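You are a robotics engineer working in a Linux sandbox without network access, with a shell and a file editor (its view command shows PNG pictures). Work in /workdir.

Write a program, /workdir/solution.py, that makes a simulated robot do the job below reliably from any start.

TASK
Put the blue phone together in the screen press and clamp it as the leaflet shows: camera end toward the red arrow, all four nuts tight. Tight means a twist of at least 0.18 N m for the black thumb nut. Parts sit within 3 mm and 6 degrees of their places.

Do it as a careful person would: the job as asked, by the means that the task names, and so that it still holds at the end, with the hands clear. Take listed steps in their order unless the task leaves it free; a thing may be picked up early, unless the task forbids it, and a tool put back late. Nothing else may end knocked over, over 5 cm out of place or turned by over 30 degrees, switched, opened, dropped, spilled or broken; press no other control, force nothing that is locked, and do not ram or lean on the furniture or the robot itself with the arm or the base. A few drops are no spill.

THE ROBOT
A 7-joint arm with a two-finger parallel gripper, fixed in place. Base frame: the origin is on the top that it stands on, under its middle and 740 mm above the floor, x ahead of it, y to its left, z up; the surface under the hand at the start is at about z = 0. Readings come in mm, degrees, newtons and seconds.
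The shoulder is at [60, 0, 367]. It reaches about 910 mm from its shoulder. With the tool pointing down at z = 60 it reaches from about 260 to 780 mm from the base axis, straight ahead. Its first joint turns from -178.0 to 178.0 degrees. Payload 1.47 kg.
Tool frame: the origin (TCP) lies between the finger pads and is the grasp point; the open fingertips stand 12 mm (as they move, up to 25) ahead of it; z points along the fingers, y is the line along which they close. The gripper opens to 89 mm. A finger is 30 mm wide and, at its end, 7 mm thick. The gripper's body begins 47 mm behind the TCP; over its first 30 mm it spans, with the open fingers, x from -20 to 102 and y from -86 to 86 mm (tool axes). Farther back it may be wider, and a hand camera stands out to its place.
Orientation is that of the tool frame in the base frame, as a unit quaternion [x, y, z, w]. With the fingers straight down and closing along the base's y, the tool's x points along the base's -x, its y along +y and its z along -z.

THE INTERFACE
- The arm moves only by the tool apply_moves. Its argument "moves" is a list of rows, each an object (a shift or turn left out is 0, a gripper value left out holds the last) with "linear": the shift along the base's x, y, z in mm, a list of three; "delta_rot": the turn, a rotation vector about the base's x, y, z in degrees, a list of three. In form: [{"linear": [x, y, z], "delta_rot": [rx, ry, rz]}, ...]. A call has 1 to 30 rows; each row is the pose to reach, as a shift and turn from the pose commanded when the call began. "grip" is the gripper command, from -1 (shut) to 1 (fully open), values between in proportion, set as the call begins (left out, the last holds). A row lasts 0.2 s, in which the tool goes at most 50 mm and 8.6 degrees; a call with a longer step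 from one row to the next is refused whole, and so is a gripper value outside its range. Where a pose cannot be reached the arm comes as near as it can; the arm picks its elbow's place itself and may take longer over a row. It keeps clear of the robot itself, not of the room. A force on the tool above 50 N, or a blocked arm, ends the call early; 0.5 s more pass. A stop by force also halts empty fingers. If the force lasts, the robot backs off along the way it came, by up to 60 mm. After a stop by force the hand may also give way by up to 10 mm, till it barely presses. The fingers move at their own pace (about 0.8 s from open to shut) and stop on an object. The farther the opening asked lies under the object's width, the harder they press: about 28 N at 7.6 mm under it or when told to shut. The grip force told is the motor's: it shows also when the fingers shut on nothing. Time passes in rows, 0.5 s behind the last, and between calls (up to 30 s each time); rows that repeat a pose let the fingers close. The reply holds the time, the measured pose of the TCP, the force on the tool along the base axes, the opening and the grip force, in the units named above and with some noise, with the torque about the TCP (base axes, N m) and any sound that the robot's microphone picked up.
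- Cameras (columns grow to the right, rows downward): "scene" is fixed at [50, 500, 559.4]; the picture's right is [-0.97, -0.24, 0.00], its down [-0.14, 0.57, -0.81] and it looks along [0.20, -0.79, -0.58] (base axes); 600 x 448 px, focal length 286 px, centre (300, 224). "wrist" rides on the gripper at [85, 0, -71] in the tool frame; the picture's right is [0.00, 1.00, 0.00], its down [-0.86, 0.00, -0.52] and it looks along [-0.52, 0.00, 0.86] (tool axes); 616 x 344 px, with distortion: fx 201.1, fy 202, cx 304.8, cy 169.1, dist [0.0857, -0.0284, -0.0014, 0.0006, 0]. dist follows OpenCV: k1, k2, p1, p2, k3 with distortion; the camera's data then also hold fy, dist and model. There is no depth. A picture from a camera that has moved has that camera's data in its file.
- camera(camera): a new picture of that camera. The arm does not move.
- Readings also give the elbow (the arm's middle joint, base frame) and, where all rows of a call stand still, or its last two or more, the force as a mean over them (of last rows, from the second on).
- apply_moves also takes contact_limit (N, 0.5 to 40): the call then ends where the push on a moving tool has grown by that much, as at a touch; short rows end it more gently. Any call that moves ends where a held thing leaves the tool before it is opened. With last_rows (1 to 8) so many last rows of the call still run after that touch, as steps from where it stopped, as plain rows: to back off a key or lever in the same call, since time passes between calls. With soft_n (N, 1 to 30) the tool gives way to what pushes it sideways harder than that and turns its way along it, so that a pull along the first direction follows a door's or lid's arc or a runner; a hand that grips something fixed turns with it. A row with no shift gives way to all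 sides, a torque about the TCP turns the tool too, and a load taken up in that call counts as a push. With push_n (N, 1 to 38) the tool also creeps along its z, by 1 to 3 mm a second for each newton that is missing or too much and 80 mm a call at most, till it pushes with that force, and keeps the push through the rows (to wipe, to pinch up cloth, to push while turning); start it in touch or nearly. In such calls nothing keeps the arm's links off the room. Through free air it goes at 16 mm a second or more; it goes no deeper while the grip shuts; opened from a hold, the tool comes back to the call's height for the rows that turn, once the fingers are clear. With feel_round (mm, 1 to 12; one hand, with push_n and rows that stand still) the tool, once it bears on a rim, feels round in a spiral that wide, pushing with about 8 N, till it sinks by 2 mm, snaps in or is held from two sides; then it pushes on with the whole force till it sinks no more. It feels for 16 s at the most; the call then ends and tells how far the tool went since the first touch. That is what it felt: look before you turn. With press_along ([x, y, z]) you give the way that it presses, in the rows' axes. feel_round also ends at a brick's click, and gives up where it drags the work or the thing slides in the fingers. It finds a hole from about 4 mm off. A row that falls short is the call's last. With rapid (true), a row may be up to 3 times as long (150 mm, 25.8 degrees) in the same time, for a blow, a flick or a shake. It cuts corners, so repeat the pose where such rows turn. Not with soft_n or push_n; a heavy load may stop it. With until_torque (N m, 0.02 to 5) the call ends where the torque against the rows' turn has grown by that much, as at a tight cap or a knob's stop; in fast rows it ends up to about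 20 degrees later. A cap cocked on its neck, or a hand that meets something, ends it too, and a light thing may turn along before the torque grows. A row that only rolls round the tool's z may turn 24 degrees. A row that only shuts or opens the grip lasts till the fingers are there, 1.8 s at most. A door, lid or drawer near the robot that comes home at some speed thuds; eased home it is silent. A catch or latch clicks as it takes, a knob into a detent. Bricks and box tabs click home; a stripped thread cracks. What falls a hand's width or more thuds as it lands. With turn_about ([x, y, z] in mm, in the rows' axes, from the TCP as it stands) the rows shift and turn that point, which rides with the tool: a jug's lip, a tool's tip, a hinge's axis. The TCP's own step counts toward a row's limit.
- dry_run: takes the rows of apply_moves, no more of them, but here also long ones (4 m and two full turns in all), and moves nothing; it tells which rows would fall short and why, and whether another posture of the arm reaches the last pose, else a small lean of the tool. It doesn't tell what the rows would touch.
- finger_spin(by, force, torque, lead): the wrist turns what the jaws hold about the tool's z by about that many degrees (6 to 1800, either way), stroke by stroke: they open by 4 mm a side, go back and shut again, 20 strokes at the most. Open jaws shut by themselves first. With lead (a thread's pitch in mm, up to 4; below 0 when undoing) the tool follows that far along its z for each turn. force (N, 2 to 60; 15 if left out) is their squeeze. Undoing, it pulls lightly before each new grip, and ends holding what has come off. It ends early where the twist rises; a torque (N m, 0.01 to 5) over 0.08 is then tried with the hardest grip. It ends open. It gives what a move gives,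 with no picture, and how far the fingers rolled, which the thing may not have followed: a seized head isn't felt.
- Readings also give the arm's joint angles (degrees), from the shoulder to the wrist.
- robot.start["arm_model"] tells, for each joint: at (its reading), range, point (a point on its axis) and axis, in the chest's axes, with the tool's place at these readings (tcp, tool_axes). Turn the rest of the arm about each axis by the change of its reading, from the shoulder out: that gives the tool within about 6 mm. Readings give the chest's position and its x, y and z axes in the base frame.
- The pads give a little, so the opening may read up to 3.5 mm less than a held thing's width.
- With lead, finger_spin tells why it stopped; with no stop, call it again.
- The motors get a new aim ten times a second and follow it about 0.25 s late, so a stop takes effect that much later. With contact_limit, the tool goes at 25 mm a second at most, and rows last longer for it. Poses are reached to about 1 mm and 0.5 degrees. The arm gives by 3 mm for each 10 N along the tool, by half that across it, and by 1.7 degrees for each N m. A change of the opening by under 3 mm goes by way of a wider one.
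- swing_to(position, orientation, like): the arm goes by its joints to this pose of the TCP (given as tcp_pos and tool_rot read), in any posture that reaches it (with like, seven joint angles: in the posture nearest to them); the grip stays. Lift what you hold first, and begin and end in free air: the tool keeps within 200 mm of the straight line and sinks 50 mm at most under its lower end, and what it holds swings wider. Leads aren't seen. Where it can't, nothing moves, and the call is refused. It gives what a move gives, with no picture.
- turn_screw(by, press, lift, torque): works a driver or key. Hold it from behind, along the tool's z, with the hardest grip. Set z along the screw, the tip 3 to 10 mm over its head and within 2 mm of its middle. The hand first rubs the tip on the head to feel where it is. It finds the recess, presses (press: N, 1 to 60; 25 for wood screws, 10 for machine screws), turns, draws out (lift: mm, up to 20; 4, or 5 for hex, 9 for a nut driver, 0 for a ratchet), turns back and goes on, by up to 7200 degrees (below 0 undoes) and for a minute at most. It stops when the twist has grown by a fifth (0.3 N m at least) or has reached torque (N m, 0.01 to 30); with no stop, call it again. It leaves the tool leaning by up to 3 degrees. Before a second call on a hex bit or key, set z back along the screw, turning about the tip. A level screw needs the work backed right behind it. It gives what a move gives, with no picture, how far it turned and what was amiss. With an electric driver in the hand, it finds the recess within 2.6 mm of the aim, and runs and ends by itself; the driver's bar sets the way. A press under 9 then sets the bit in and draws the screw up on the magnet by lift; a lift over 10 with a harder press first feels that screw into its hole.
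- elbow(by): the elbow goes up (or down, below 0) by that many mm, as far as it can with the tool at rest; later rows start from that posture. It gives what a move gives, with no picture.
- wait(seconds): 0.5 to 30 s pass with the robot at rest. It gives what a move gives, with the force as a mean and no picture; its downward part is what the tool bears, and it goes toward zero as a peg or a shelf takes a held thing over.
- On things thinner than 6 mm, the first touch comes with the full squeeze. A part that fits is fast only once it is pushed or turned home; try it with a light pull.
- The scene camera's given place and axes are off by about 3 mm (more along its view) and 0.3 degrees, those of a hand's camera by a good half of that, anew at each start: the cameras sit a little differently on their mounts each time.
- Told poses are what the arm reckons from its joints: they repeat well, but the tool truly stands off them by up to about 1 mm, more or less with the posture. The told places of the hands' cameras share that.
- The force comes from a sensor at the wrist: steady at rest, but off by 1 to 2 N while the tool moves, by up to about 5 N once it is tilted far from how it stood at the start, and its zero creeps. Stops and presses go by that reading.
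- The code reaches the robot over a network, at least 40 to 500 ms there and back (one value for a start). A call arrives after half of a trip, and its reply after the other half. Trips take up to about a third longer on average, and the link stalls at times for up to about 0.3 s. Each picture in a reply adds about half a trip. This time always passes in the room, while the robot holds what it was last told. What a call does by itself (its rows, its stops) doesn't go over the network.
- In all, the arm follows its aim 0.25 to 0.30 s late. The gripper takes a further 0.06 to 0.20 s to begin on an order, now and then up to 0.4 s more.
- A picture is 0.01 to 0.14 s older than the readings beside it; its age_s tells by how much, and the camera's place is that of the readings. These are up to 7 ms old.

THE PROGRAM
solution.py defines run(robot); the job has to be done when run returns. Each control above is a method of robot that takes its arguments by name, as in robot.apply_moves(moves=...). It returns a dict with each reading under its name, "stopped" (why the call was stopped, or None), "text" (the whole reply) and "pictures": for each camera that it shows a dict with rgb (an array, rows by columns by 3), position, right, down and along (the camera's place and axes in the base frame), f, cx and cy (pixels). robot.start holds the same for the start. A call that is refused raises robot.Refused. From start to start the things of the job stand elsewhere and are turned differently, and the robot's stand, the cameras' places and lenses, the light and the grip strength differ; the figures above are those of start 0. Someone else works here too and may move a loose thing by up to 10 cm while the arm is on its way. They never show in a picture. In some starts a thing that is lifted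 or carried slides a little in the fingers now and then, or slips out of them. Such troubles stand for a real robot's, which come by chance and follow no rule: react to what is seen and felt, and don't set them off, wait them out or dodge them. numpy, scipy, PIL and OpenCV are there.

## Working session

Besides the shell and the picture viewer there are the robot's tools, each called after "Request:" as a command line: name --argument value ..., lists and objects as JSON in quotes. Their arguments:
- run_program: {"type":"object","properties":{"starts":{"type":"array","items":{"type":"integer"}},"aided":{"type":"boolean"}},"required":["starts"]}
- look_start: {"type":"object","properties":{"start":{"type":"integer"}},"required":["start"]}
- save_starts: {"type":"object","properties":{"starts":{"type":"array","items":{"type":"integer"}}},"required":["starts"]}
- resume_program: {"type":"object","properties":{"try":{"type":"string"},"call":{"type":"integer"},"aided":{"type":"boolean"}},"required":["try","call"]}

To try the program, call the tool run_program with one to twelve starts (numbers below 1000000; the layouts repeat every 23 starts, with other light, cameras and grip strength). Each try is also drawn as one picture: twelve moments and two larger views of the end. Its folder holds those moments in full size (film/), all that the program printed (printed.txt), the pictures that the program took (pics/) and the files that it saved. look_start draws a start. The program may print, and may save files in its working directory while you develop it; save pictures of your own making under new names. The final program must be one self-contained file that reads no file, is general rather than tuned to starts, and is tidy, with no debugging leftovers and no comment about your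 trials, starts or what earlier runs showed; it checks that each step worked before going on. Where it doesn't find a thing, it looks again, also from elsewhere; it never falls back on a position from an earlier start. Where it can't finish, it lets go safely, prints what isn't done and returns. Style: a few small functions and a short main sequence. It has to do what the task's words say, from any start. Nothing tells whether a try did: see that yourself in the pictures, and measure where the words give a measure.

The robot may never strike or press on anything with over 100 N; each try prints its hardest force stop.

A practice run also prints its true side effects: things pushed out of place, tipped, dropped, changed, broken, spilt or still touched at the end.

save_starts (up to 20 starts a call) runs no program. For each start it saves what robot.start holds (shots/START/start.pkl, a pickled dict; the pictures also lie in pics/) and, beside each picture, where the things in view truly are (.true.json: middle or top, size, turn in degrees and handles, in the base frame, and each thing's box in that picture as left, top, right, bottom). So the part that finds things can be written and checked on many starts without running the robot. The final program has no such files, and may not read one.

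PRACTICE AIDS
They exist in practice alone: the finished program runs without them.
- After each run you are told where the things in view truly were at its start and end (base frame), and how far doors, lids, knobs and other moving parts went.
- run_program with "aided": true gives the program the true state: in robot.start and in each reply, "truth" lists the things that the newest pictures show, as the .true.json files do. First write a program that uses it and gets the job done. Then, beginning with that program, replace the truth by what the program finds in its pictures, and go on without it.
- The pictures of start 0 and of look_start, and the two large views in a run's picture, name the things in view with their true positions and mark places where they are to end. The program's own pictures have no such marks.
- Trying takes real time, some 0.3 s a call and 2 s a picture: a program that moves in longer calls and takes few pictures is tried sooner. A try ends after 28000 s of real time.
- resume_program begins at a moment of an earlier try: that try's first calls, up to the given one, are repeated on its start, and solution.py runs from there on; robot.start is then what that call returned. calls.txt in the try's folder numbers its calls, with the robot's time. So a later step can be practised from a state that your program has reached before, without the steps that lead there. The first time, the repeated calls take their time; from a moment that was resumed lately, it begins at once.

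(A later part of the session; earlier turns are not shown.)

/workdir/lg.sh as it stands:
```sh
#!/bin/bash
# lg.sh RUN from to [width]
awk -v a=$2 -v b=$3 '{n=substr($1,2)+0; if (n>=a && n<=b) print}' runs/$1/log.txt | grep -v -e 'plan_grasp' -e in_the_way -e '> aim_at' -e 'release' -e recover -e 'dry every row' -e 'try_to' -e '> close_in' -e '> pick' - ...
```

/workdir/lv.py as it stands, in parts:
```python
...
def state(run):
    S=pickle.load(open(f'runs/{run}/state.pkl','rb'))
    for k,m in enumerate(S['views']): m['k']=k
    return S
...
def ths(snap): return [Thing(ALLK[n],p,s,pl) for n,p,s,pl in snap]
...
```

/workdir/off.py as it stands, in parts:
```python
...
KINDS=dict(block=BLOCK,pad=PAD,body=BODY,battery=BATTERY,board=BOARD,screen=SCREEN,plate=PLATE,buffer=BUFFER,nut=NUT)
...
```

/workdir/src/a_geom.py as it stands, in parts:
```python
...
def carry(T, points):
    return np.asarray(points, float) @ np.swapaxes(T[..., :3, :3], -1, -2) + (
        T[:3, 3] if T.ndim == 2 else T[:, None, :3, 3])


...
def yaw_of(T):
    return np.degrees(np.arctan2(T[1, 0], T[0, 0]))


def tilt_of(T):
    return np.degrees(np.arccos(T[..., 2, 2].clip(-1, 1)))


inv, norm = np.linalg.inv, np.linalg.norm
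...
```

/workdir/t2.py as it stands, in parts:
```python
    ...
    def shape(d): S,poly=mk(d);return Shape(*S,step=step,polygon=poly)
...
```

View /workdir/tmp/a.png

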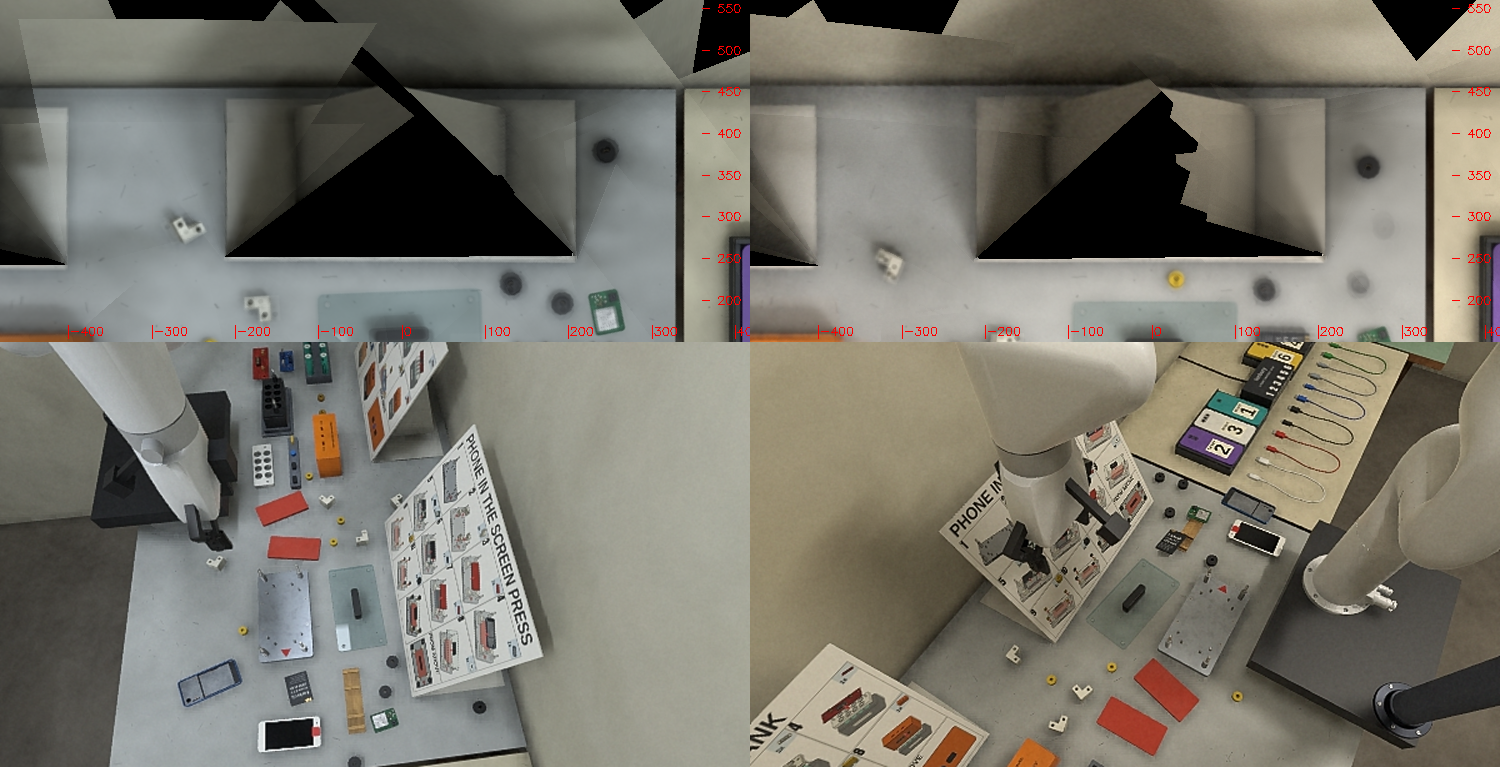

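```bash
cd /workdir && ./lg.sh 020_start7 598 622 200 | grep -v -e '^\[[0-9]*\] [<>] spin' | cut -c1-230; grep -c "force on the tool" runs/020_start7/log.txt; grep -n "finger_spin" runs/020_start7/log.txt | cut -c60-420 | sed 's/j57.*el//'
```

```text
[598] mv 2 {'cl': 6} 1406.4 [332.3,-49.1,98.8] F [1.1,1.8,1.4] op 26.0 23.2 j57 -2 6 
[599] look (412.3,-70.6,164.5 y-104.9 t148.9)
[599] hold (-0.0,0.0,27.7 y-90.0 t180.0) change [-0.3 -0.1 0.1 -0. 0. -0. ]
[599] true [332.0,-49.0,79.0] 148.0 1 [71.0,86.0] mine (332.1,-49.0,71.1 y75.1 t0.1)
[599] < aim_at_seat (332.3,-48.7,83.1 y-14.9 t180.0)
[600] mv 1 {'cl': 6} 1408.5 [332.3,-49.3,96.0] F [1.0,1.5,1.3] op 26.0 23.6 j57 0 5 
[601] mv 8 {'cl': 4} 1410.7 [331.9,-48.6,88.7] F [0.8,1.1,1.5] op 25.6 23.2 j57 4 1 row 6: touch
[602] finger_spin 0 {'by': 1800,'lead': 1.0,'torque': 0.25} 1474.1 [331.8,-48.5,85.7] F [1.3,1.0,1.6] op 38.4 0.1 j57 1 150 fingers rolled: 1046.0; strokes: 7
[603] finger_spin 0 {'by': 1800,'lead': 1.0,'torque': 0.25} 1512.0 [331.5,-48.4,83.3] F [1.4,2.1,2.6] op 25.6 27.8 j57 17 131  stopped: the force on the tool passed its limit at 60 N (the readings are
[604] mv 22 {} 1513.4 [331.3,-48.4,83.7] F [-1.1,1.1,8.8] op 25.6 28.2 j57 17 131  row 2: the force on the tool passed its limit at 50 N (the rea
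[605] look (257.4,-85.9,149.5 y117.5 t148.9)
[607] mv 18 {} 1519.2 [330.9,-48.7,86.8] F [5.3,1.4,-5.5] op 25.6 27.7 j57 11 135  row 2: the force on the tool passed its limit at 50 N (the rea
[608] mv 1 {'cl': 10} 1520.5 [330.6,-49.0,87.8] F [-3.8,1.7,16.2] op 25.6 27.9 j57 9 136  row 1: touch
[608] ! misfit Setback('something is in the way of the hand')
[609] look (256.9,-86.5,153.8 y117.6 t149.1)
[611] mv 16 {} 1526.9 [329.9,-49.2,93.2] F [0.6,0.5,7.2] op 25.6 28.2 j57 -5 147  row 3: the force on the tool passed its limit at 50 N (the rea
[612] mv 1 {'cl': 10} 1528.4 [330.4,-49.3,95.4] F [-3.4,-1.3,18.9] op 0.0 22.7 j57 -9 150  row 1: touch
[612] ! misfit Setback('something is in the way of the hand')
[613] look (256.1,-85.7,161.2 y117.2 t149.0)
[615] mv 16 {} 1537.2 [326.3,13.9,114.7] F [1.8,1.2,1.6] op 0.0 22.8 j57 -45 131 
[617] look (334.2,-48.9,199.4 y-173.5 t163.8)
[617] < misfit 0.08 nut(331.9,-48.9,55.6 y75.1 t0.0)s0.83
[619] mv 15 {} 1548.8 [743.9,-71.0,109.7] F [1.9,1.4,1.9] op 88.8 0.1 j57 1 16 
[620] look (806.9,-93.1,191.7 y-110.4 t161.3)
[620] < inspect [ nut(822.7,-76.7,-0.1 y-0.0 t0.0)s0.86] nut(823.3,-76.7,-0.0 y0.0 t0.0)s0.89
[621] mv 3 {'grip': -0.15} 1554.4 [743.6,-70.9,109.7] F [1.8,1.2,1.8] op 37.6 0.0 j57 1 16 
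26
que': 0.25} 1254.7 [509.8, -113.7, 84.7] F [0.7, 1.6, 1.4] op 39.6 0.1  578.0  fingers rolled: 1100.0; strokes: 7
que': 0.25} 1315.6 [510.0, -114.0, 81.1] F [1.0, 1.4, 1.4] op 38.4 0.1  580.2  fingers rolled: 900.0; strokes: 6
que': 0.25} 1348.7 [510.0, -113.7, 80.4] F [1.2, 1.5, 1.4] op 38.4 0.0  605.1  fingers rolled: 182.0; strokes: 4; stopped: the twist at the wrist rose to the torque asked for
que': 0.25} 1474.1 [331.8, -48.5, 85.7] F [1.3, 1.0, 1.6] op 38.4 0.1  656.9  fingers rolled: 1046.0; strokes: 7
que': 0.25} 1512.0 [331.5, -48.4, 83.3] F [1.4, 2.1, 2.6] op 25.6 27.8  654.9  stops so far: 1, the hardest at 60 N; stopped: the force on the tool passed its limit at 60 N (the readings are
que': 0.25} 1692.6 [453.3, -170.1, 86.1] F [1.6, 1.4, 1.7] op 38.4 0.1  596.1  stops so far: 4, the hardest at 60 N; fingers rolled: 1090.0; strokes: 7
que': 0.25} 1754.0 [453.2, -170.2, 82.2] F [1.5, 1.6, 1.6] op 38.4 0.1  594.0  stops so far: 4, the hardest at 60 N; fingers rolled: 900.0; strokes: 6
que': 0.25} 1787.3 [453.3, -170.2, 80.8] F [1.5, 2.0, 1.3] op 38.4 0.1  617.1  stops so far: 4, the hardest at 60 N; fingers rolled: 183.0; strokes: 4; stopped: the twist at the wrist rose to 
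```

```bash
cd /workdir && cat > tr.py <<'EOF'
"""tr.py RUN kind n... : truth vs mine at views"""
from lv import *
run=sys.argv[1];k=KINDS[sys.argv[2]]
for n in sys.argv[3:]:
    m=max((m for m in state(run)['views'] if m['n']<=int(n)),key=lambda m:m['n'])
    T=[t for t in ths(m['after']) if t.kind is k]
    if not T: print(m['n'],'none');continue
    g=min(T,key=lambda t:norm((t.pose-m['hand'])[:2,3]));c=carry(g.pose,(0,0,k.shape.height/2));z=carry(g.pose,k.shape.rim)[:,2]
    print(m['n'],'mine',c.round(1),'yaw %.0f tilt %.0f z %.1f..%.1f s%.2f'%(yaw_of(g.pose),tilt_of(g.pose),z.min(),z.max(),g.sureness),'true',[(t['centre'],t['yaw'],t['tilt'],t['foot_top_z']) for t in m['truth'] or [] if k.name in t['name'] and norm(t['centre']-c)<40])
EOF
./lg.sh 020_start5 456 480 150 | grep -v ' look'; python3 tr.py 020_start5 board 456 463 479 503 519; ./lg.sh 020_start2 576 584 150; ./lg.sh 020_start2 600 607 150;  python3 tr.py 020_start2 battery 583 607
```

```text
[457] mv 3 {'grip': 0.08} 722.2 [769.4,-206.0,67.4] F [0.8,0.0,-0.6] op 48.0 0.2 j57 -7 31 
[459] mv 21 {} 727.2 [765.7,-229.7,78.2] F [-0.9,-0.1,-0.2] op 48.0 0.1 j57 -6 -79 
[460] mv 1 {'cl': 6} 728.5 [765.7,-228.9,63.4] F [-0.7,-0.4,0.3] op 48.0 0.1 j57 -6 -80 
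[461] < close_in {hand=(774.8,-222.2,30.3 y56.9 t159.3) width=36 opening=48 direct=False cost=13.13} board(778.2,-222.1,6.7 y-37.2 t16.1)s0.78
[462] mv 12 {'cl': 4} 732.1 [772.3,-223.8,37.9] F [-0.5,-0.3,0.4] op 48.0 0.3 j57 -6 -80 row 12: touch
[463] mv 2 {} 733.1 [764.8,-229.7,62.9] F [-0.3,-0.3,-0.2] op 48.0 0.1 j57 -6 -80 
[463] ! pick Setback('the fingers missed the main board')
[465] mv 9 {} 736.0 [723.3,-248.7,85.2] F [-0.6,-0.4,-0.5] op 48.0 0.1 j57 -3 -49 
[467] < inspect [ board(778.2,-222.1,4.0 y-36.3 t13.7)s0.76] board(778.2,-222.1,6.7 y-37.2 t16.1)s0.78
[468] mv 3 {'grip': -0.15} 743.0 [723.3,-248.7,85.1] F [-0.3,-0.4,-0.1] op 38.5 0.3 j57 -3 -49 
[470] mv 16 {} 747.0 [769.7,-206.7,82.1] F [1.2,0.2,-0.8] op 38.5 0.1 j57 -4 29 
[471] mv 1 {'cl': 6} 748.3 [769.7,-206.9,67.1] F [0.6,-0.5,-0.4] op 38.5 0.0 j57 -4 29 
[473] mv 3 {'grip': 0.08} 750.4 [769.6,-206.8,67.0] F [0.9,-0.3,-0.5] op 47.5 0.0 j57 -4 29 
[475] mv 20 {} 755.2 [766.4,-228.8,78.2] F [-0.4,-0.6,0.4] op 47.5 0.0 j57 31 85 
[476] mv 1 {'cl': 6} 756.5 [765.5,-229.1,63.5] F [-0.6,0.1,-0.3] op 47.5 0.1 j57 31 85 
[477] < close_in {hand=(774.9,-221.5,30.4 y-122.8 t159.6) width=36 opening=48 direct=False cost=13.03} board(778.4,-221.7,6.8 y-37.1 t16.6)s0.76
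[478] mv 11 {'cl': 4} 760.0 [772.8,-222.9,38.2] F [-1.4,-0.4,0.5] op 47.5 1.3 j57 30 85 row 11: touch
[479] mv 2 {} 761.0 [764.9,-228.9,63.6] F [-0.8,0.2,-0.1] op 47.5 0.0 j57 31 84 
[479] ! pick Setback('the fingers missed the main board')
456 mine [ 778.4 -221.4    8.5] yaw -37 tilt 17 z -1.4..16.9 s0.78 true [([779.0, -222.0, 10.0], -37.0, 17, [0.0, 20.0])]
461 mine [ 778.6 -221.5    9.1] yaw -37 tilt 16 z -0.5..17.3 s0.78 true [([779.0, -222.0, 10.0], -37.0, 17, [0.0, 20.0])]
477 mine [ 778.8 -221.1    9.2] yaw -37 tilt 17 z -0.5..17.4 s0.76 true [([779.0, -222.0, 10.0], -37.0, 17, [0.0, 20.0])]
503 mine [ 778.9 -221.3    9.9] yaw -37 tilt 16 z 0.2..18.2 s0.76 true [([779.0, -222.0, 10.0], -37.0, 17, [0.0, 20.0])]
517 mine [ 778.6 -221.3    9.7] yaw -37 tilt 16 z 0.1..17.9 s0.76 true [([779.0, -222.0, 10.0], -37.0, 17, [0.0, 20.0])]
[576] mv 3 {'grip': 0.3} 855.5 [190.2,-379.9,91.7] F [0.3,0.3,0.5] op 58.0 0.1 j57 6 16 
[578] mv 8 {} 857.9 [200.9,-396.6,96.6] F [0.1,0.3,0.2] op 58.0 0.1 j57 10 13 
[579] look (209.2,-500.7,136.0 y-178.4 t128.7)
[579] < close_in {hand=(192.1,-386.7,62.7 y-92.3 t157.9) width=46 opening=58 direct=True cost=1.03} battery(190.7,-391.6,34.9 y-92.3 t22.1)s0.56
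[580] mv 11 {'cl': 4} 861.3 [192.1,-386.1,62.5] F [0.4,0.2,0.5] op 58.0 0.1 j57 19 4 
[581] mv 3 {'grip': -0.19} 863.0 [191.7,-386.6,62.9] F [0.2,0.1,0.3] op 35.9 0.1 j57 19 4 
[582] mv 3 {'grip': 0.3} 864.6 [191.7,-386.6,62.8] F [0.3,0.3,0.3] op 58.0 0.2 j57 19 4 
[583] mv 2 {} 865.6 [193.1,-399.5,95.1] F [0.3,0.3,0.1] op 58.0 0.0 j57 17 5 
[583] ! pick Setback('the fingers missed the battery')
[584] look (191.2,-505.4,130.4 y179.0 t126.9)
[600] mv 3 {'grip': 0.66} 891.2 [195.4,-404.4,85.0] F [0.3,0.2,0.3] op 73.9 0.1 j57 8 13 
[602] mv 16 {} 895.2 [191.7,-392.4,82.2] F [0.3,0.1,0.4] op 73.9 0.0 j57 -1 -69 
[603] look (277.1,-394.2,154.1 y-90.2 t148.6)
[603] < close_in {hand=(191.6,-392.7,46.7 y-0.1 t180.0) width=62 opening=74 direct=True cost=2.59} battery(191.6,-392.7,25.5 y-90.1 t0.0)s0.55
[604] mv 12 {'cl': 4} 899.1 [191.5,-392.5,46.7] F [0.1,0.3,0.5] op 73.9 0.2 j57 -1 -69 
[605] mv 3 {'grip': 0.17} 900.7 [191.7,-393.1,48.7] F [0.5,0.5,4.8] op 52.4 1.4 j57 -1 -69 
[606] mv 3 {'grip': 0.66} 902.7 [191.6,-393.2,48.8] F [0.3,0.2,0.5] op 73.9 0.1 j57 -1 -69 
[607] mv 2 {} 903.7 [191.3,-392.6,81.9] F [0.3,0.0,0.2] op 73.9 0.2 j57 -1 -70 
[607] ! pick Setback('the fingers missed the battery')
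579 mine [ 190.8 -392.5   37.1] yaw -92 tilt 22 z 22.4..51.7 s0.56 true [([190.0, -391.0, 24.0], -90.0, 0, [22.0, 26.0])]
603 mine [ 191.6 -392.7   27.8] yaw -90 tilt 0 z 25.5..30.1 s0.55 true [([190.0, -391.0, 24.0], -90.0, 0, [22.0, 26.0])]
```

```bash
cd /workdir && ls && wc -l src/*.py && cat src/a_geom.py
```

```text
__pycache__
ba.py
base_probe.py
build.sh
dev.py
e1.py
ed.py
exp_common.py
lg.sh
lv.py
mkres.py
mont.py
mv.py
off.py
pics
press.pkl
runs
shots
solution.py
src
src_v19
start0
t1.py
t10.py
t11.py
t12.py
t13.py
t14.py
t15.py
t16.py
t17.py
t18.py
t2.py
t3.py
t4.py
t5.py
t6.py
t7.py
t8.py
t9.py
tmp
tr.py
x1.py
x_post.py
x_state.py
x_survey.py
  318 src/a_geom.py
  391 src/b_vision.py
  137 src/c_arm.py
  183 src/d_plan.py
  108 src/e_survey.py
  183 src/f_grasp.py
  293 src/g_handle.py
   81 src/z_hooks.py
 1694 total
"""Assembles the blue phone in the screen press and clamps it.

Lengths are mm, angles degrees, poses 4x4 matrices. A part's frame has its origin on its
underside and x toward its camera end; the press's frame has x along the red arrow.
"""
from contextlib import suppress
from copy import copy
from dataclasses import dataclass
from functools import cache, cached_property
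from itertools import combinations, cycle, islice, product

import cv2
import numpy as np
from scipy.spatial.transform import Rotation


# ---------------------------------------------------------------- poses

def pose(xyz=(0, 0, 0), turn=(0, 0, 0)):
    """Pose (or stack of poses) from a shift and a rotation vector."""
    T = np.zeros(np.broadcast(xyz, turn).shape[:-1] + (4, 4))
    T[..., :3, :3] = Rotation.from_rotvec(np.array(turn, float), degrees=True).as_matrix()
    T[..., :3, 3] = xyz
    T[..., 3, 3] = 1
    return T


def at(x=0.0, y=0.0, z=0.0, yaw=0.0):
    return pose((x, y, z), (0, 0, yaw))


def carry(T, points):
    return np.asarray(points, float) @ np.swapaxes(T[..., :3, :3], -1, -2) + (
        T[:3, 3] if T.ndim == 2 else T[:, None, :3, 3])


def between(start, goal):
    """The shift and rotation vector, six numbers, that nudge one pose into the other."""
    turn = Rotation.from_matrix(goal[:3, :3] @ start[:3, :3].T)
    return np.r_[(goal - start)[:3, 3], turn.as_rotvec(degrees=True)]


def nudge(T, step):
    """The pose shifted, and turned about its own origin, along the outer frame's axes."""
    step = np.asarray(step, float)
    moved = pose(turn=step[..., 3:]) @ T
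    moved[..., :3, 3] = T[:3, 3] + step[..., :3]
    return moved


def unlike(poses, other):
    """How much poses differ, counting a degree like a millimetre."""
    return norm((poses - other)[..., :3, :] * [40, 40, 40, 1], axis=(-2, -1))


def yaw_of(T):
    return np.degrees(np.arctan2(T[1, 0], T[0, 0]))


def tilt_of(T):
    return np.degrees(np.arccos(T[..., 2, 2].clip(-1, 1)))


inv, norm = np.linalg.inv, np.linalg.norm
UP = np.array([0.0, 0.0, 1.0])
DOWN = pose(turn=(180, 0, 0))
SHOULDER = np.array([60.0, 0.0, 367.0])
RANDOM = np.random.default_rng(0)
CORNERS = [(1, 1), (-1, -1), (1, -1), (-1, 1)]


# ---------------------------------------------------------------- shapes

@dataclass
class Slab:
    """An upright prism with rounded corners; without height it is a painted mark."""
    x: float
    y: float
    length: float
    width: float
    radius: float
    foot: float
    top: float
    colour: str = ""

    def outline_distance(self, p):
        qx = abs(p[..., 0] - self.x) - self.length / 2 + self.radius
        qy = abs(p[..., 1] - self.y) - self.width / 2 + self.radius
        return (np.hypot(np.maximum(qx, 0), np.maximum(qy, 0))
                + np.minimum(np.maximum(qx, qy), 0) - self.radius)

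    def distance(self, p):
        side = self.outline_distance(p)
        up = np.maximum(p[..., 2] - self.top, self.foot - p[..., 2])
        return (np.hypot(np.maximum(side, 0), np.maximum(up, 0))
                + np.minimum(np.maximum(side, up), 0))

    def outline(self, step):
        """Points round the slab at height zero, and their outward normals."""
        half = np.array([self.length / 2, self.width / 2, 0]) - [self.radius, self.radius, 0]
        ends = half * np.array([(1, -1, 0), (1, 1, 0), (-1, 1, 0), (-1, -1, 0), (1, -1, 0)])
        centres, angles = [], []
        for k in range(4):
            for t in spread(norm(ends[k + 1] - ends[k]) / step):
                centres.append(ends[k] + t * (ends[k + 1] - ends[k]))
                angles.append(k)
            for t in spread(self.radius * 1.6 / min(step, 2.5)):
                centres.append(ends[k + 1])
                angles.append(k + t)
        angles = np.array(angles) * np.pi / 2
        normals = np.c_[np.cos(angles), np.sin(angles), 0 * angles]
        return np.array(centres) + self.radius * normals + [self.x, self.y, 0], normals

    def hides(self, points, eye):
        rays = eye - points + 1e-9
        low = np.array([self.x - self.length / 2, self.y - self.width / 2, self.foot]) + 0.2
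        high = np.array([self.x + self.length / 2, self.y + self.width / 2, self.top]) - 0.2
        a, b = ((low - points) / rays).T.copy(), ((high - points) / rays).T.copy()
        enter, leave = np.minimum(a, b).max(0, initial=0), np.maximum(a, b).min(0, initial=1)
        hit = enter < leave
        if hit.any():
            path = points[hit] + np.linspace(enter[hit], leave[hit], 5)[..., None] * rays[hit]
            hit[hit] = (self.outline_distance(path) < -0.15).any(0) & (self.distance(points[hit]) > -0.15)
        return hit


def spread(count):
    count = int(np.ceil(count))
    return (np.arange(count) + 0.5) / max(count, 1)


def square_grid(half, step):
    line = np.arange(-(half // step), half // step + 1) * step
    return np.stack([*np.meshgrid(line, line), np.zeros((len(line),) * 2)], -1)


def disc(x, y, diameter, foot, top, colour=""):
    return Slab(x, y, diameter, diameter, diameter / 2, foot, top, colour)


class Shape:
    """A body made of slabs, with the edges and the colours that a camera sees of it."""

    def __init__(self, *slabs, step=2.5, lines=(), tint=""):
        self.slabs, self.tint = slabs, tint or slabs[0].colour
        self.solids = [s for s in slabs if s.top > s.foot]
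        self.colours = {s.colour: s.top for s in slabs if s.colour}
        rims = [rim for s in slabs for rim in self._rims(s, step)]
        for a, b in np.array(lines):
            points = np.linspace(a, b, 14)[1:-1]
            rims.append((points, (b - a) / norm(b - a) + 0 * points, np.zeros(12)))
        self.rim, self.along, self.side = map(np.concatenate, zip(*rims))
        self.size, self.extent = norm(self.rim[:, :2], axis=1).max(), norm(self.rim, axis=1).max()
        self.height, self.small = self.rim[:, 2].max(), bool(self.size < 25)

    def _rims(self, slab, step):
        """Points on a slab's free edges, their directions, and 1 for its top or -1 for its foot."""
        points, normals = slab.outline(step)
        for z in {slab.foot, slab.top}:
            side = np.sign(2 * z - slab.foot - slab.top)
            keep = (self.distance(points + 0.3 * normals + (z - 0.3 * side) * UP) > 0) | (side == 0)
            yield points[keep] + z * UP, np.cross(UP, normals[keep]), np.full(keep.sum(), side)

    def distance(self, points):
        return np.min([s.distance(points) for s in self.solids], axis=0)

    def outline_distance(self, points):
        return np.min([s.outline_distance(points) for s in self.solids], axis=0)

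    def hides(self, points, eye):
        """Which of the points lie behind this shape, seen from the eye (all in its frame)."""
        return np.any([s.hides(points, eye) for s in self.solids], axis=0)

    def edges(self, eye):
        """Points on the edges that show from the eye, and the edges' directions."""
        rays = eye - self.rim
        shown = (np.cross(rays, self.along)[:, 2] > 0) | (rays[:, 2] * self.side >= 0)
        points, along = [self.rim[shown]], [self.along[shown]]
        for s in self.solids:
            away = np.array([s.x - eye[0], s.y - eye[1], 0])
            if s.length == 2 * s.radius and norm(away) > 2 * s.radius:
                sine = s.radius / norm(away)
                for side, t in product((1, -1), spread((s.top - s.foot) / 2.5)):
                    out = side * np.sqrt(1 - sine ** 2) * away[[1, 0, 2]] * [-1, 1, 0] - away * sine
                    points.append([out * sine + [s.x, s.y, s.foot + t * (s.top - s.foot)]])
                    along.append([[0, 0, side]])
        points, along = np.concatenate(points), np.concatenate(along)
        shown = ~self.hides(points, eye)
        return points[shown], along[shown]

    def pattern(self, colour, points):
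        """Seen from above: 1 where the shape has this colour, -1 in a band round that, else 0."""
        sign = np.zeros(points.shape[:-1])
        for s in self.slabs:
            if s.colour == colour:
                sign[s.outline_distance(points) < min(5, s.width / 2)] = -1
        for s in self.slabs:
            inside = s.outline_distance(points) < 0
            sign[inside] = 1 if s.colour == colour else -abs(sign[inside]) * bool(s.colour)
        return sign

    def silhouette(self, eye):
        """Points across the line of sight, with 1 where the shape shows there and -1 beside it."""
        middle = self.height / 2 * UP
        across_sight = np.linalg.svd((eye - middle)[None])[2][1:]
        reach = np.hypot(self.size, self.height / 2) + 2
        flat = square_grid(reach, reach / 10.5).reshape(-1, 3)[:, :2]
        points = middle + flat[norm(flat, axis=1) < reach] @ across_sight
        return points, 2 * self.hides(2 * points - eye, eye) - 1

    @cached_property
    def spots(self):
        """For each colour, sample points of its pattern with their signs."""
        found = {}
        for colour, z in self.colours.items():
            points = RANDOM.uniform(-1, 1, (40000, 3)) * [self.size + 5, self.size + 5, 0] + [0, 0, z]
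            sign = self.pattern(colour, points)
            keep = np.r_[np.flatnonzero(sign > 0)[:120], np.flatnonzero(sign < 0)[:120]]
            found[colour] = points[keep], sign[keep]
        return found


def balanced(sign):
    """Weights that take the mean over the positive places less the mean over the negative ones."""
    return ((sign > 0) / max(1, (sign > 0).sum()) - (sign < 0) / max(1, (sign < 0).sum())).astype("f4")


@dataclass(eq=False)
class Kind:
    """A sort of thing, and how it is handled."""
    name: str
    shape: Shape
    period: int = 360       # the turn after which it looks the same again
    lookalike: tuple = ()   # turns after which it looks nearly the same
    grips: tuple = ()       # (x, y, height of the fingertips, direction of the tool's x, width)
    spare_grips: tuple = ()     # further grips for a part that has fallen over
    reversible: bool = False
    tilts: tuple = (30,)    # by how much it may lie tilted after a fall
    mouth: float = 34       # height above the bench at which it meets its guides in the press
    rim: float = 0          # height above its seat below which the fingertips cannot go


@dataclass(eq=False)
class Thing:
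    kind: Kind
    pose: np.ndarray
    sureness: float = 0
    placed: bool = False
    tumbled: bool = False

    def local(self, points):
        return carry(inv(self.pose), points)


def sureness_of(thing):
    return thing.sureness


def apart(thing, other):
    return norm((thing.pose - other.pose)[:2, 3])


def across(width, bite, places=(0, 20, -20, 40, -40)):
    return tuple((x, 0, bite, 0, width) for x in places)


def all_round(width, bite):
    return tuple((0, 0, bite, yaw, width) for yaw in range(0, 180, 15))


PRESS = Kind("press", Shape(
    Slab(0, 0, 204, 112, 6, 0, 12),
    *(disc(a * x, b * y, *size) for a, b in CORNERS for x, y, *size in (
        (52, 35.4, 5, 12, 21), (67, 20.4, 5, 12, 21), (86, 40, 12, 12, 38.5), (86, 40, 6, 38.5, 61.7))),
    step=3, lines=list(combinations([(80, -11, 12), (98, 0, 12), (80, 11, 12)], 2))))
BLOCK = Kind("corner block", Shape(
    Slab(0, 8, 28, 12, 0, 0, 22, "pale"), Slab(8, 0, 12, 28, 0, 0, 22, "pale"),
    disc(-7, 8, 6, 0, 0), disc(8, -7, 6, 0, 0), disc(-7, 8, 6, 22, 22, "hole"), disc(8, -7, 6, 22, 22, "hole"),
    lines=[((x, y, 0), (x, y, 22)) for x, y in ((14, 14), (-14, 14), (-14, 2), (2, -14), (14, -14))],
    step=1.2, tint="cream"),
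    lookalike=(90, -90, 180), grips=((2, 0, 6, 0, 28), (0, 2, 6, 90, 28)), spare_grips=((0, 0, 6, 45, 39.6),),
    reversible=True, tilts=(45, 90), mouth=21)
PAD = Kind("press pad", Shape(Slab(0, 0, 120, 57, 4, 0, 8, "red")),
           period=180, grips=across(57, 1.5))
BODY = Kind("phone body", Shape(
    Slab(0, 0, 119.6, 56.7, 7, 0, 8, "blue"), Slab(0, 0, 116.5, 53.5, 5.2, 8, 8),
    Slab(-49.9, 0, 13.5, 47.7, 2, 7.8, 7.8, "dark"), Slab(21.1, 0, 2, 53, 0, 7.8, 7.8, "dark"),
    disc(50.6, 15.6, 9.8, 1.2, 1.2)),
    lookalike=(180,), grips=across(57, 1.5))
BATTERY = Kind("battery", Shape(
    Slab(0, 0, 61.8, 46, 1.5, 0, 4.6, "dark"), Slab(28.4, 13.8, 5, 10.6, 0, 4.6, 4.6, "gold"), step=2),
    lookalike=(180,), grips=across(46, 0.8, (0, 15, -15)) + ((0, 0, 0.8, 90, 62),), mouth=30, rim=7.6)
BOARD = Kind("main board", Shape(
    Slab(0, 0, 36, 51, 4, 0, 1.6, "green"), Slab(-2, -8, 24, 26, 1, 2.6, 4.8, "metal"),
    Slab(10.7, 16.2, 10, 10, 1.5, 1.6, 5), step=2),
    lookalike=(180,), mouth=32, rim=7.6,
    grips=((-2, -8, 2, 90, 24), (-11, -8, 2, 0, 26), (0, 0, -1.5, 0, 51), (0, 0, -1.5, 90, 36)))
SCREEN = Kind("touch screen", Shape(
    Slab(0, 0, 120, 57, 7, 0, 2.4, "pale"), Slab(0, 0, 93.5, 51, 0, 2.4, 2.4, "dark"),
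    Slab(51.5, 0, 15, 18, 2, 2.4, 2.4, "red"), tint="dark"),
    grips=across(57, -1.2))
PLATE = Kind("press plate", Shape(
    Slab(0, 0, 194, 104, 6, 0, 8, "glass"), Slab(0, 0, 64, 16, 4, 8, 32, "dark"), step=4, tint="dark"),
    period=180, grips=across(16, 13, (0,)), mouth=62)
BUFFER = Kind("buffer", Shape(disc(0, 0, 18, 0, 9, "yellow"), disc(0, 0, 7, 9, 9), step=1),
              period=0, grips=all_round(18, 1.5), reversible=True, tilts=(30, 60, 90), mouth=62)
NUT = Kind("thumb nut", Shape(disc(0, 0, 25.4, 4, 14, "dark"), disc(0, 0, 13, 0, 4), disc(0, 0, 6.8, 14, 14), step=1),
           period=0, grips=all_round(26, 3), tilts=(30, 60, 90, 120, 150, 180), mouth=62)
PARTS = (PLATE, SCREEN, PAD, BODY, BATTERY, BOARD, BLOCK, BUFFER, NUT)
LEAFLET = Kind("leaflet", Shape(Slab(0, 0, 420, 300, 0, -1, 0), step=8))
PROP = Kind("leaflet with its prop", Shape(Slab(0, 0, 420, 300, 0, -100, 0), step=20))
WALL = Kind("unseen space behind the leaflets", Shape(Slab(0, 90, 4000, 100, 0, 0, 1000), step=200))
STAND = Kind("robot's stand", Shape(Slab(0, 32, 282, 368, 0, 0, 101), disc(-105, 165, 70, 101, 900), step=20))
TIGHT = 0.25    # N m; the nuts need 0.18
STILL, LYING = (0.3, 0.3, 0.3, 0.3, 0.3, 0.3), (3, 3, 0.6, 0.1, 0.1, 5)     # doubts about a pose
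LEANING, TUMBLED = (3, 3, 5, 10, 10, 4), (1.5, 1.5, 1.5, 5, 5, 5)
STAND_OFF = at(z=-35)
SURE = 0.48     # sureness from which a sighting counts as a part
```

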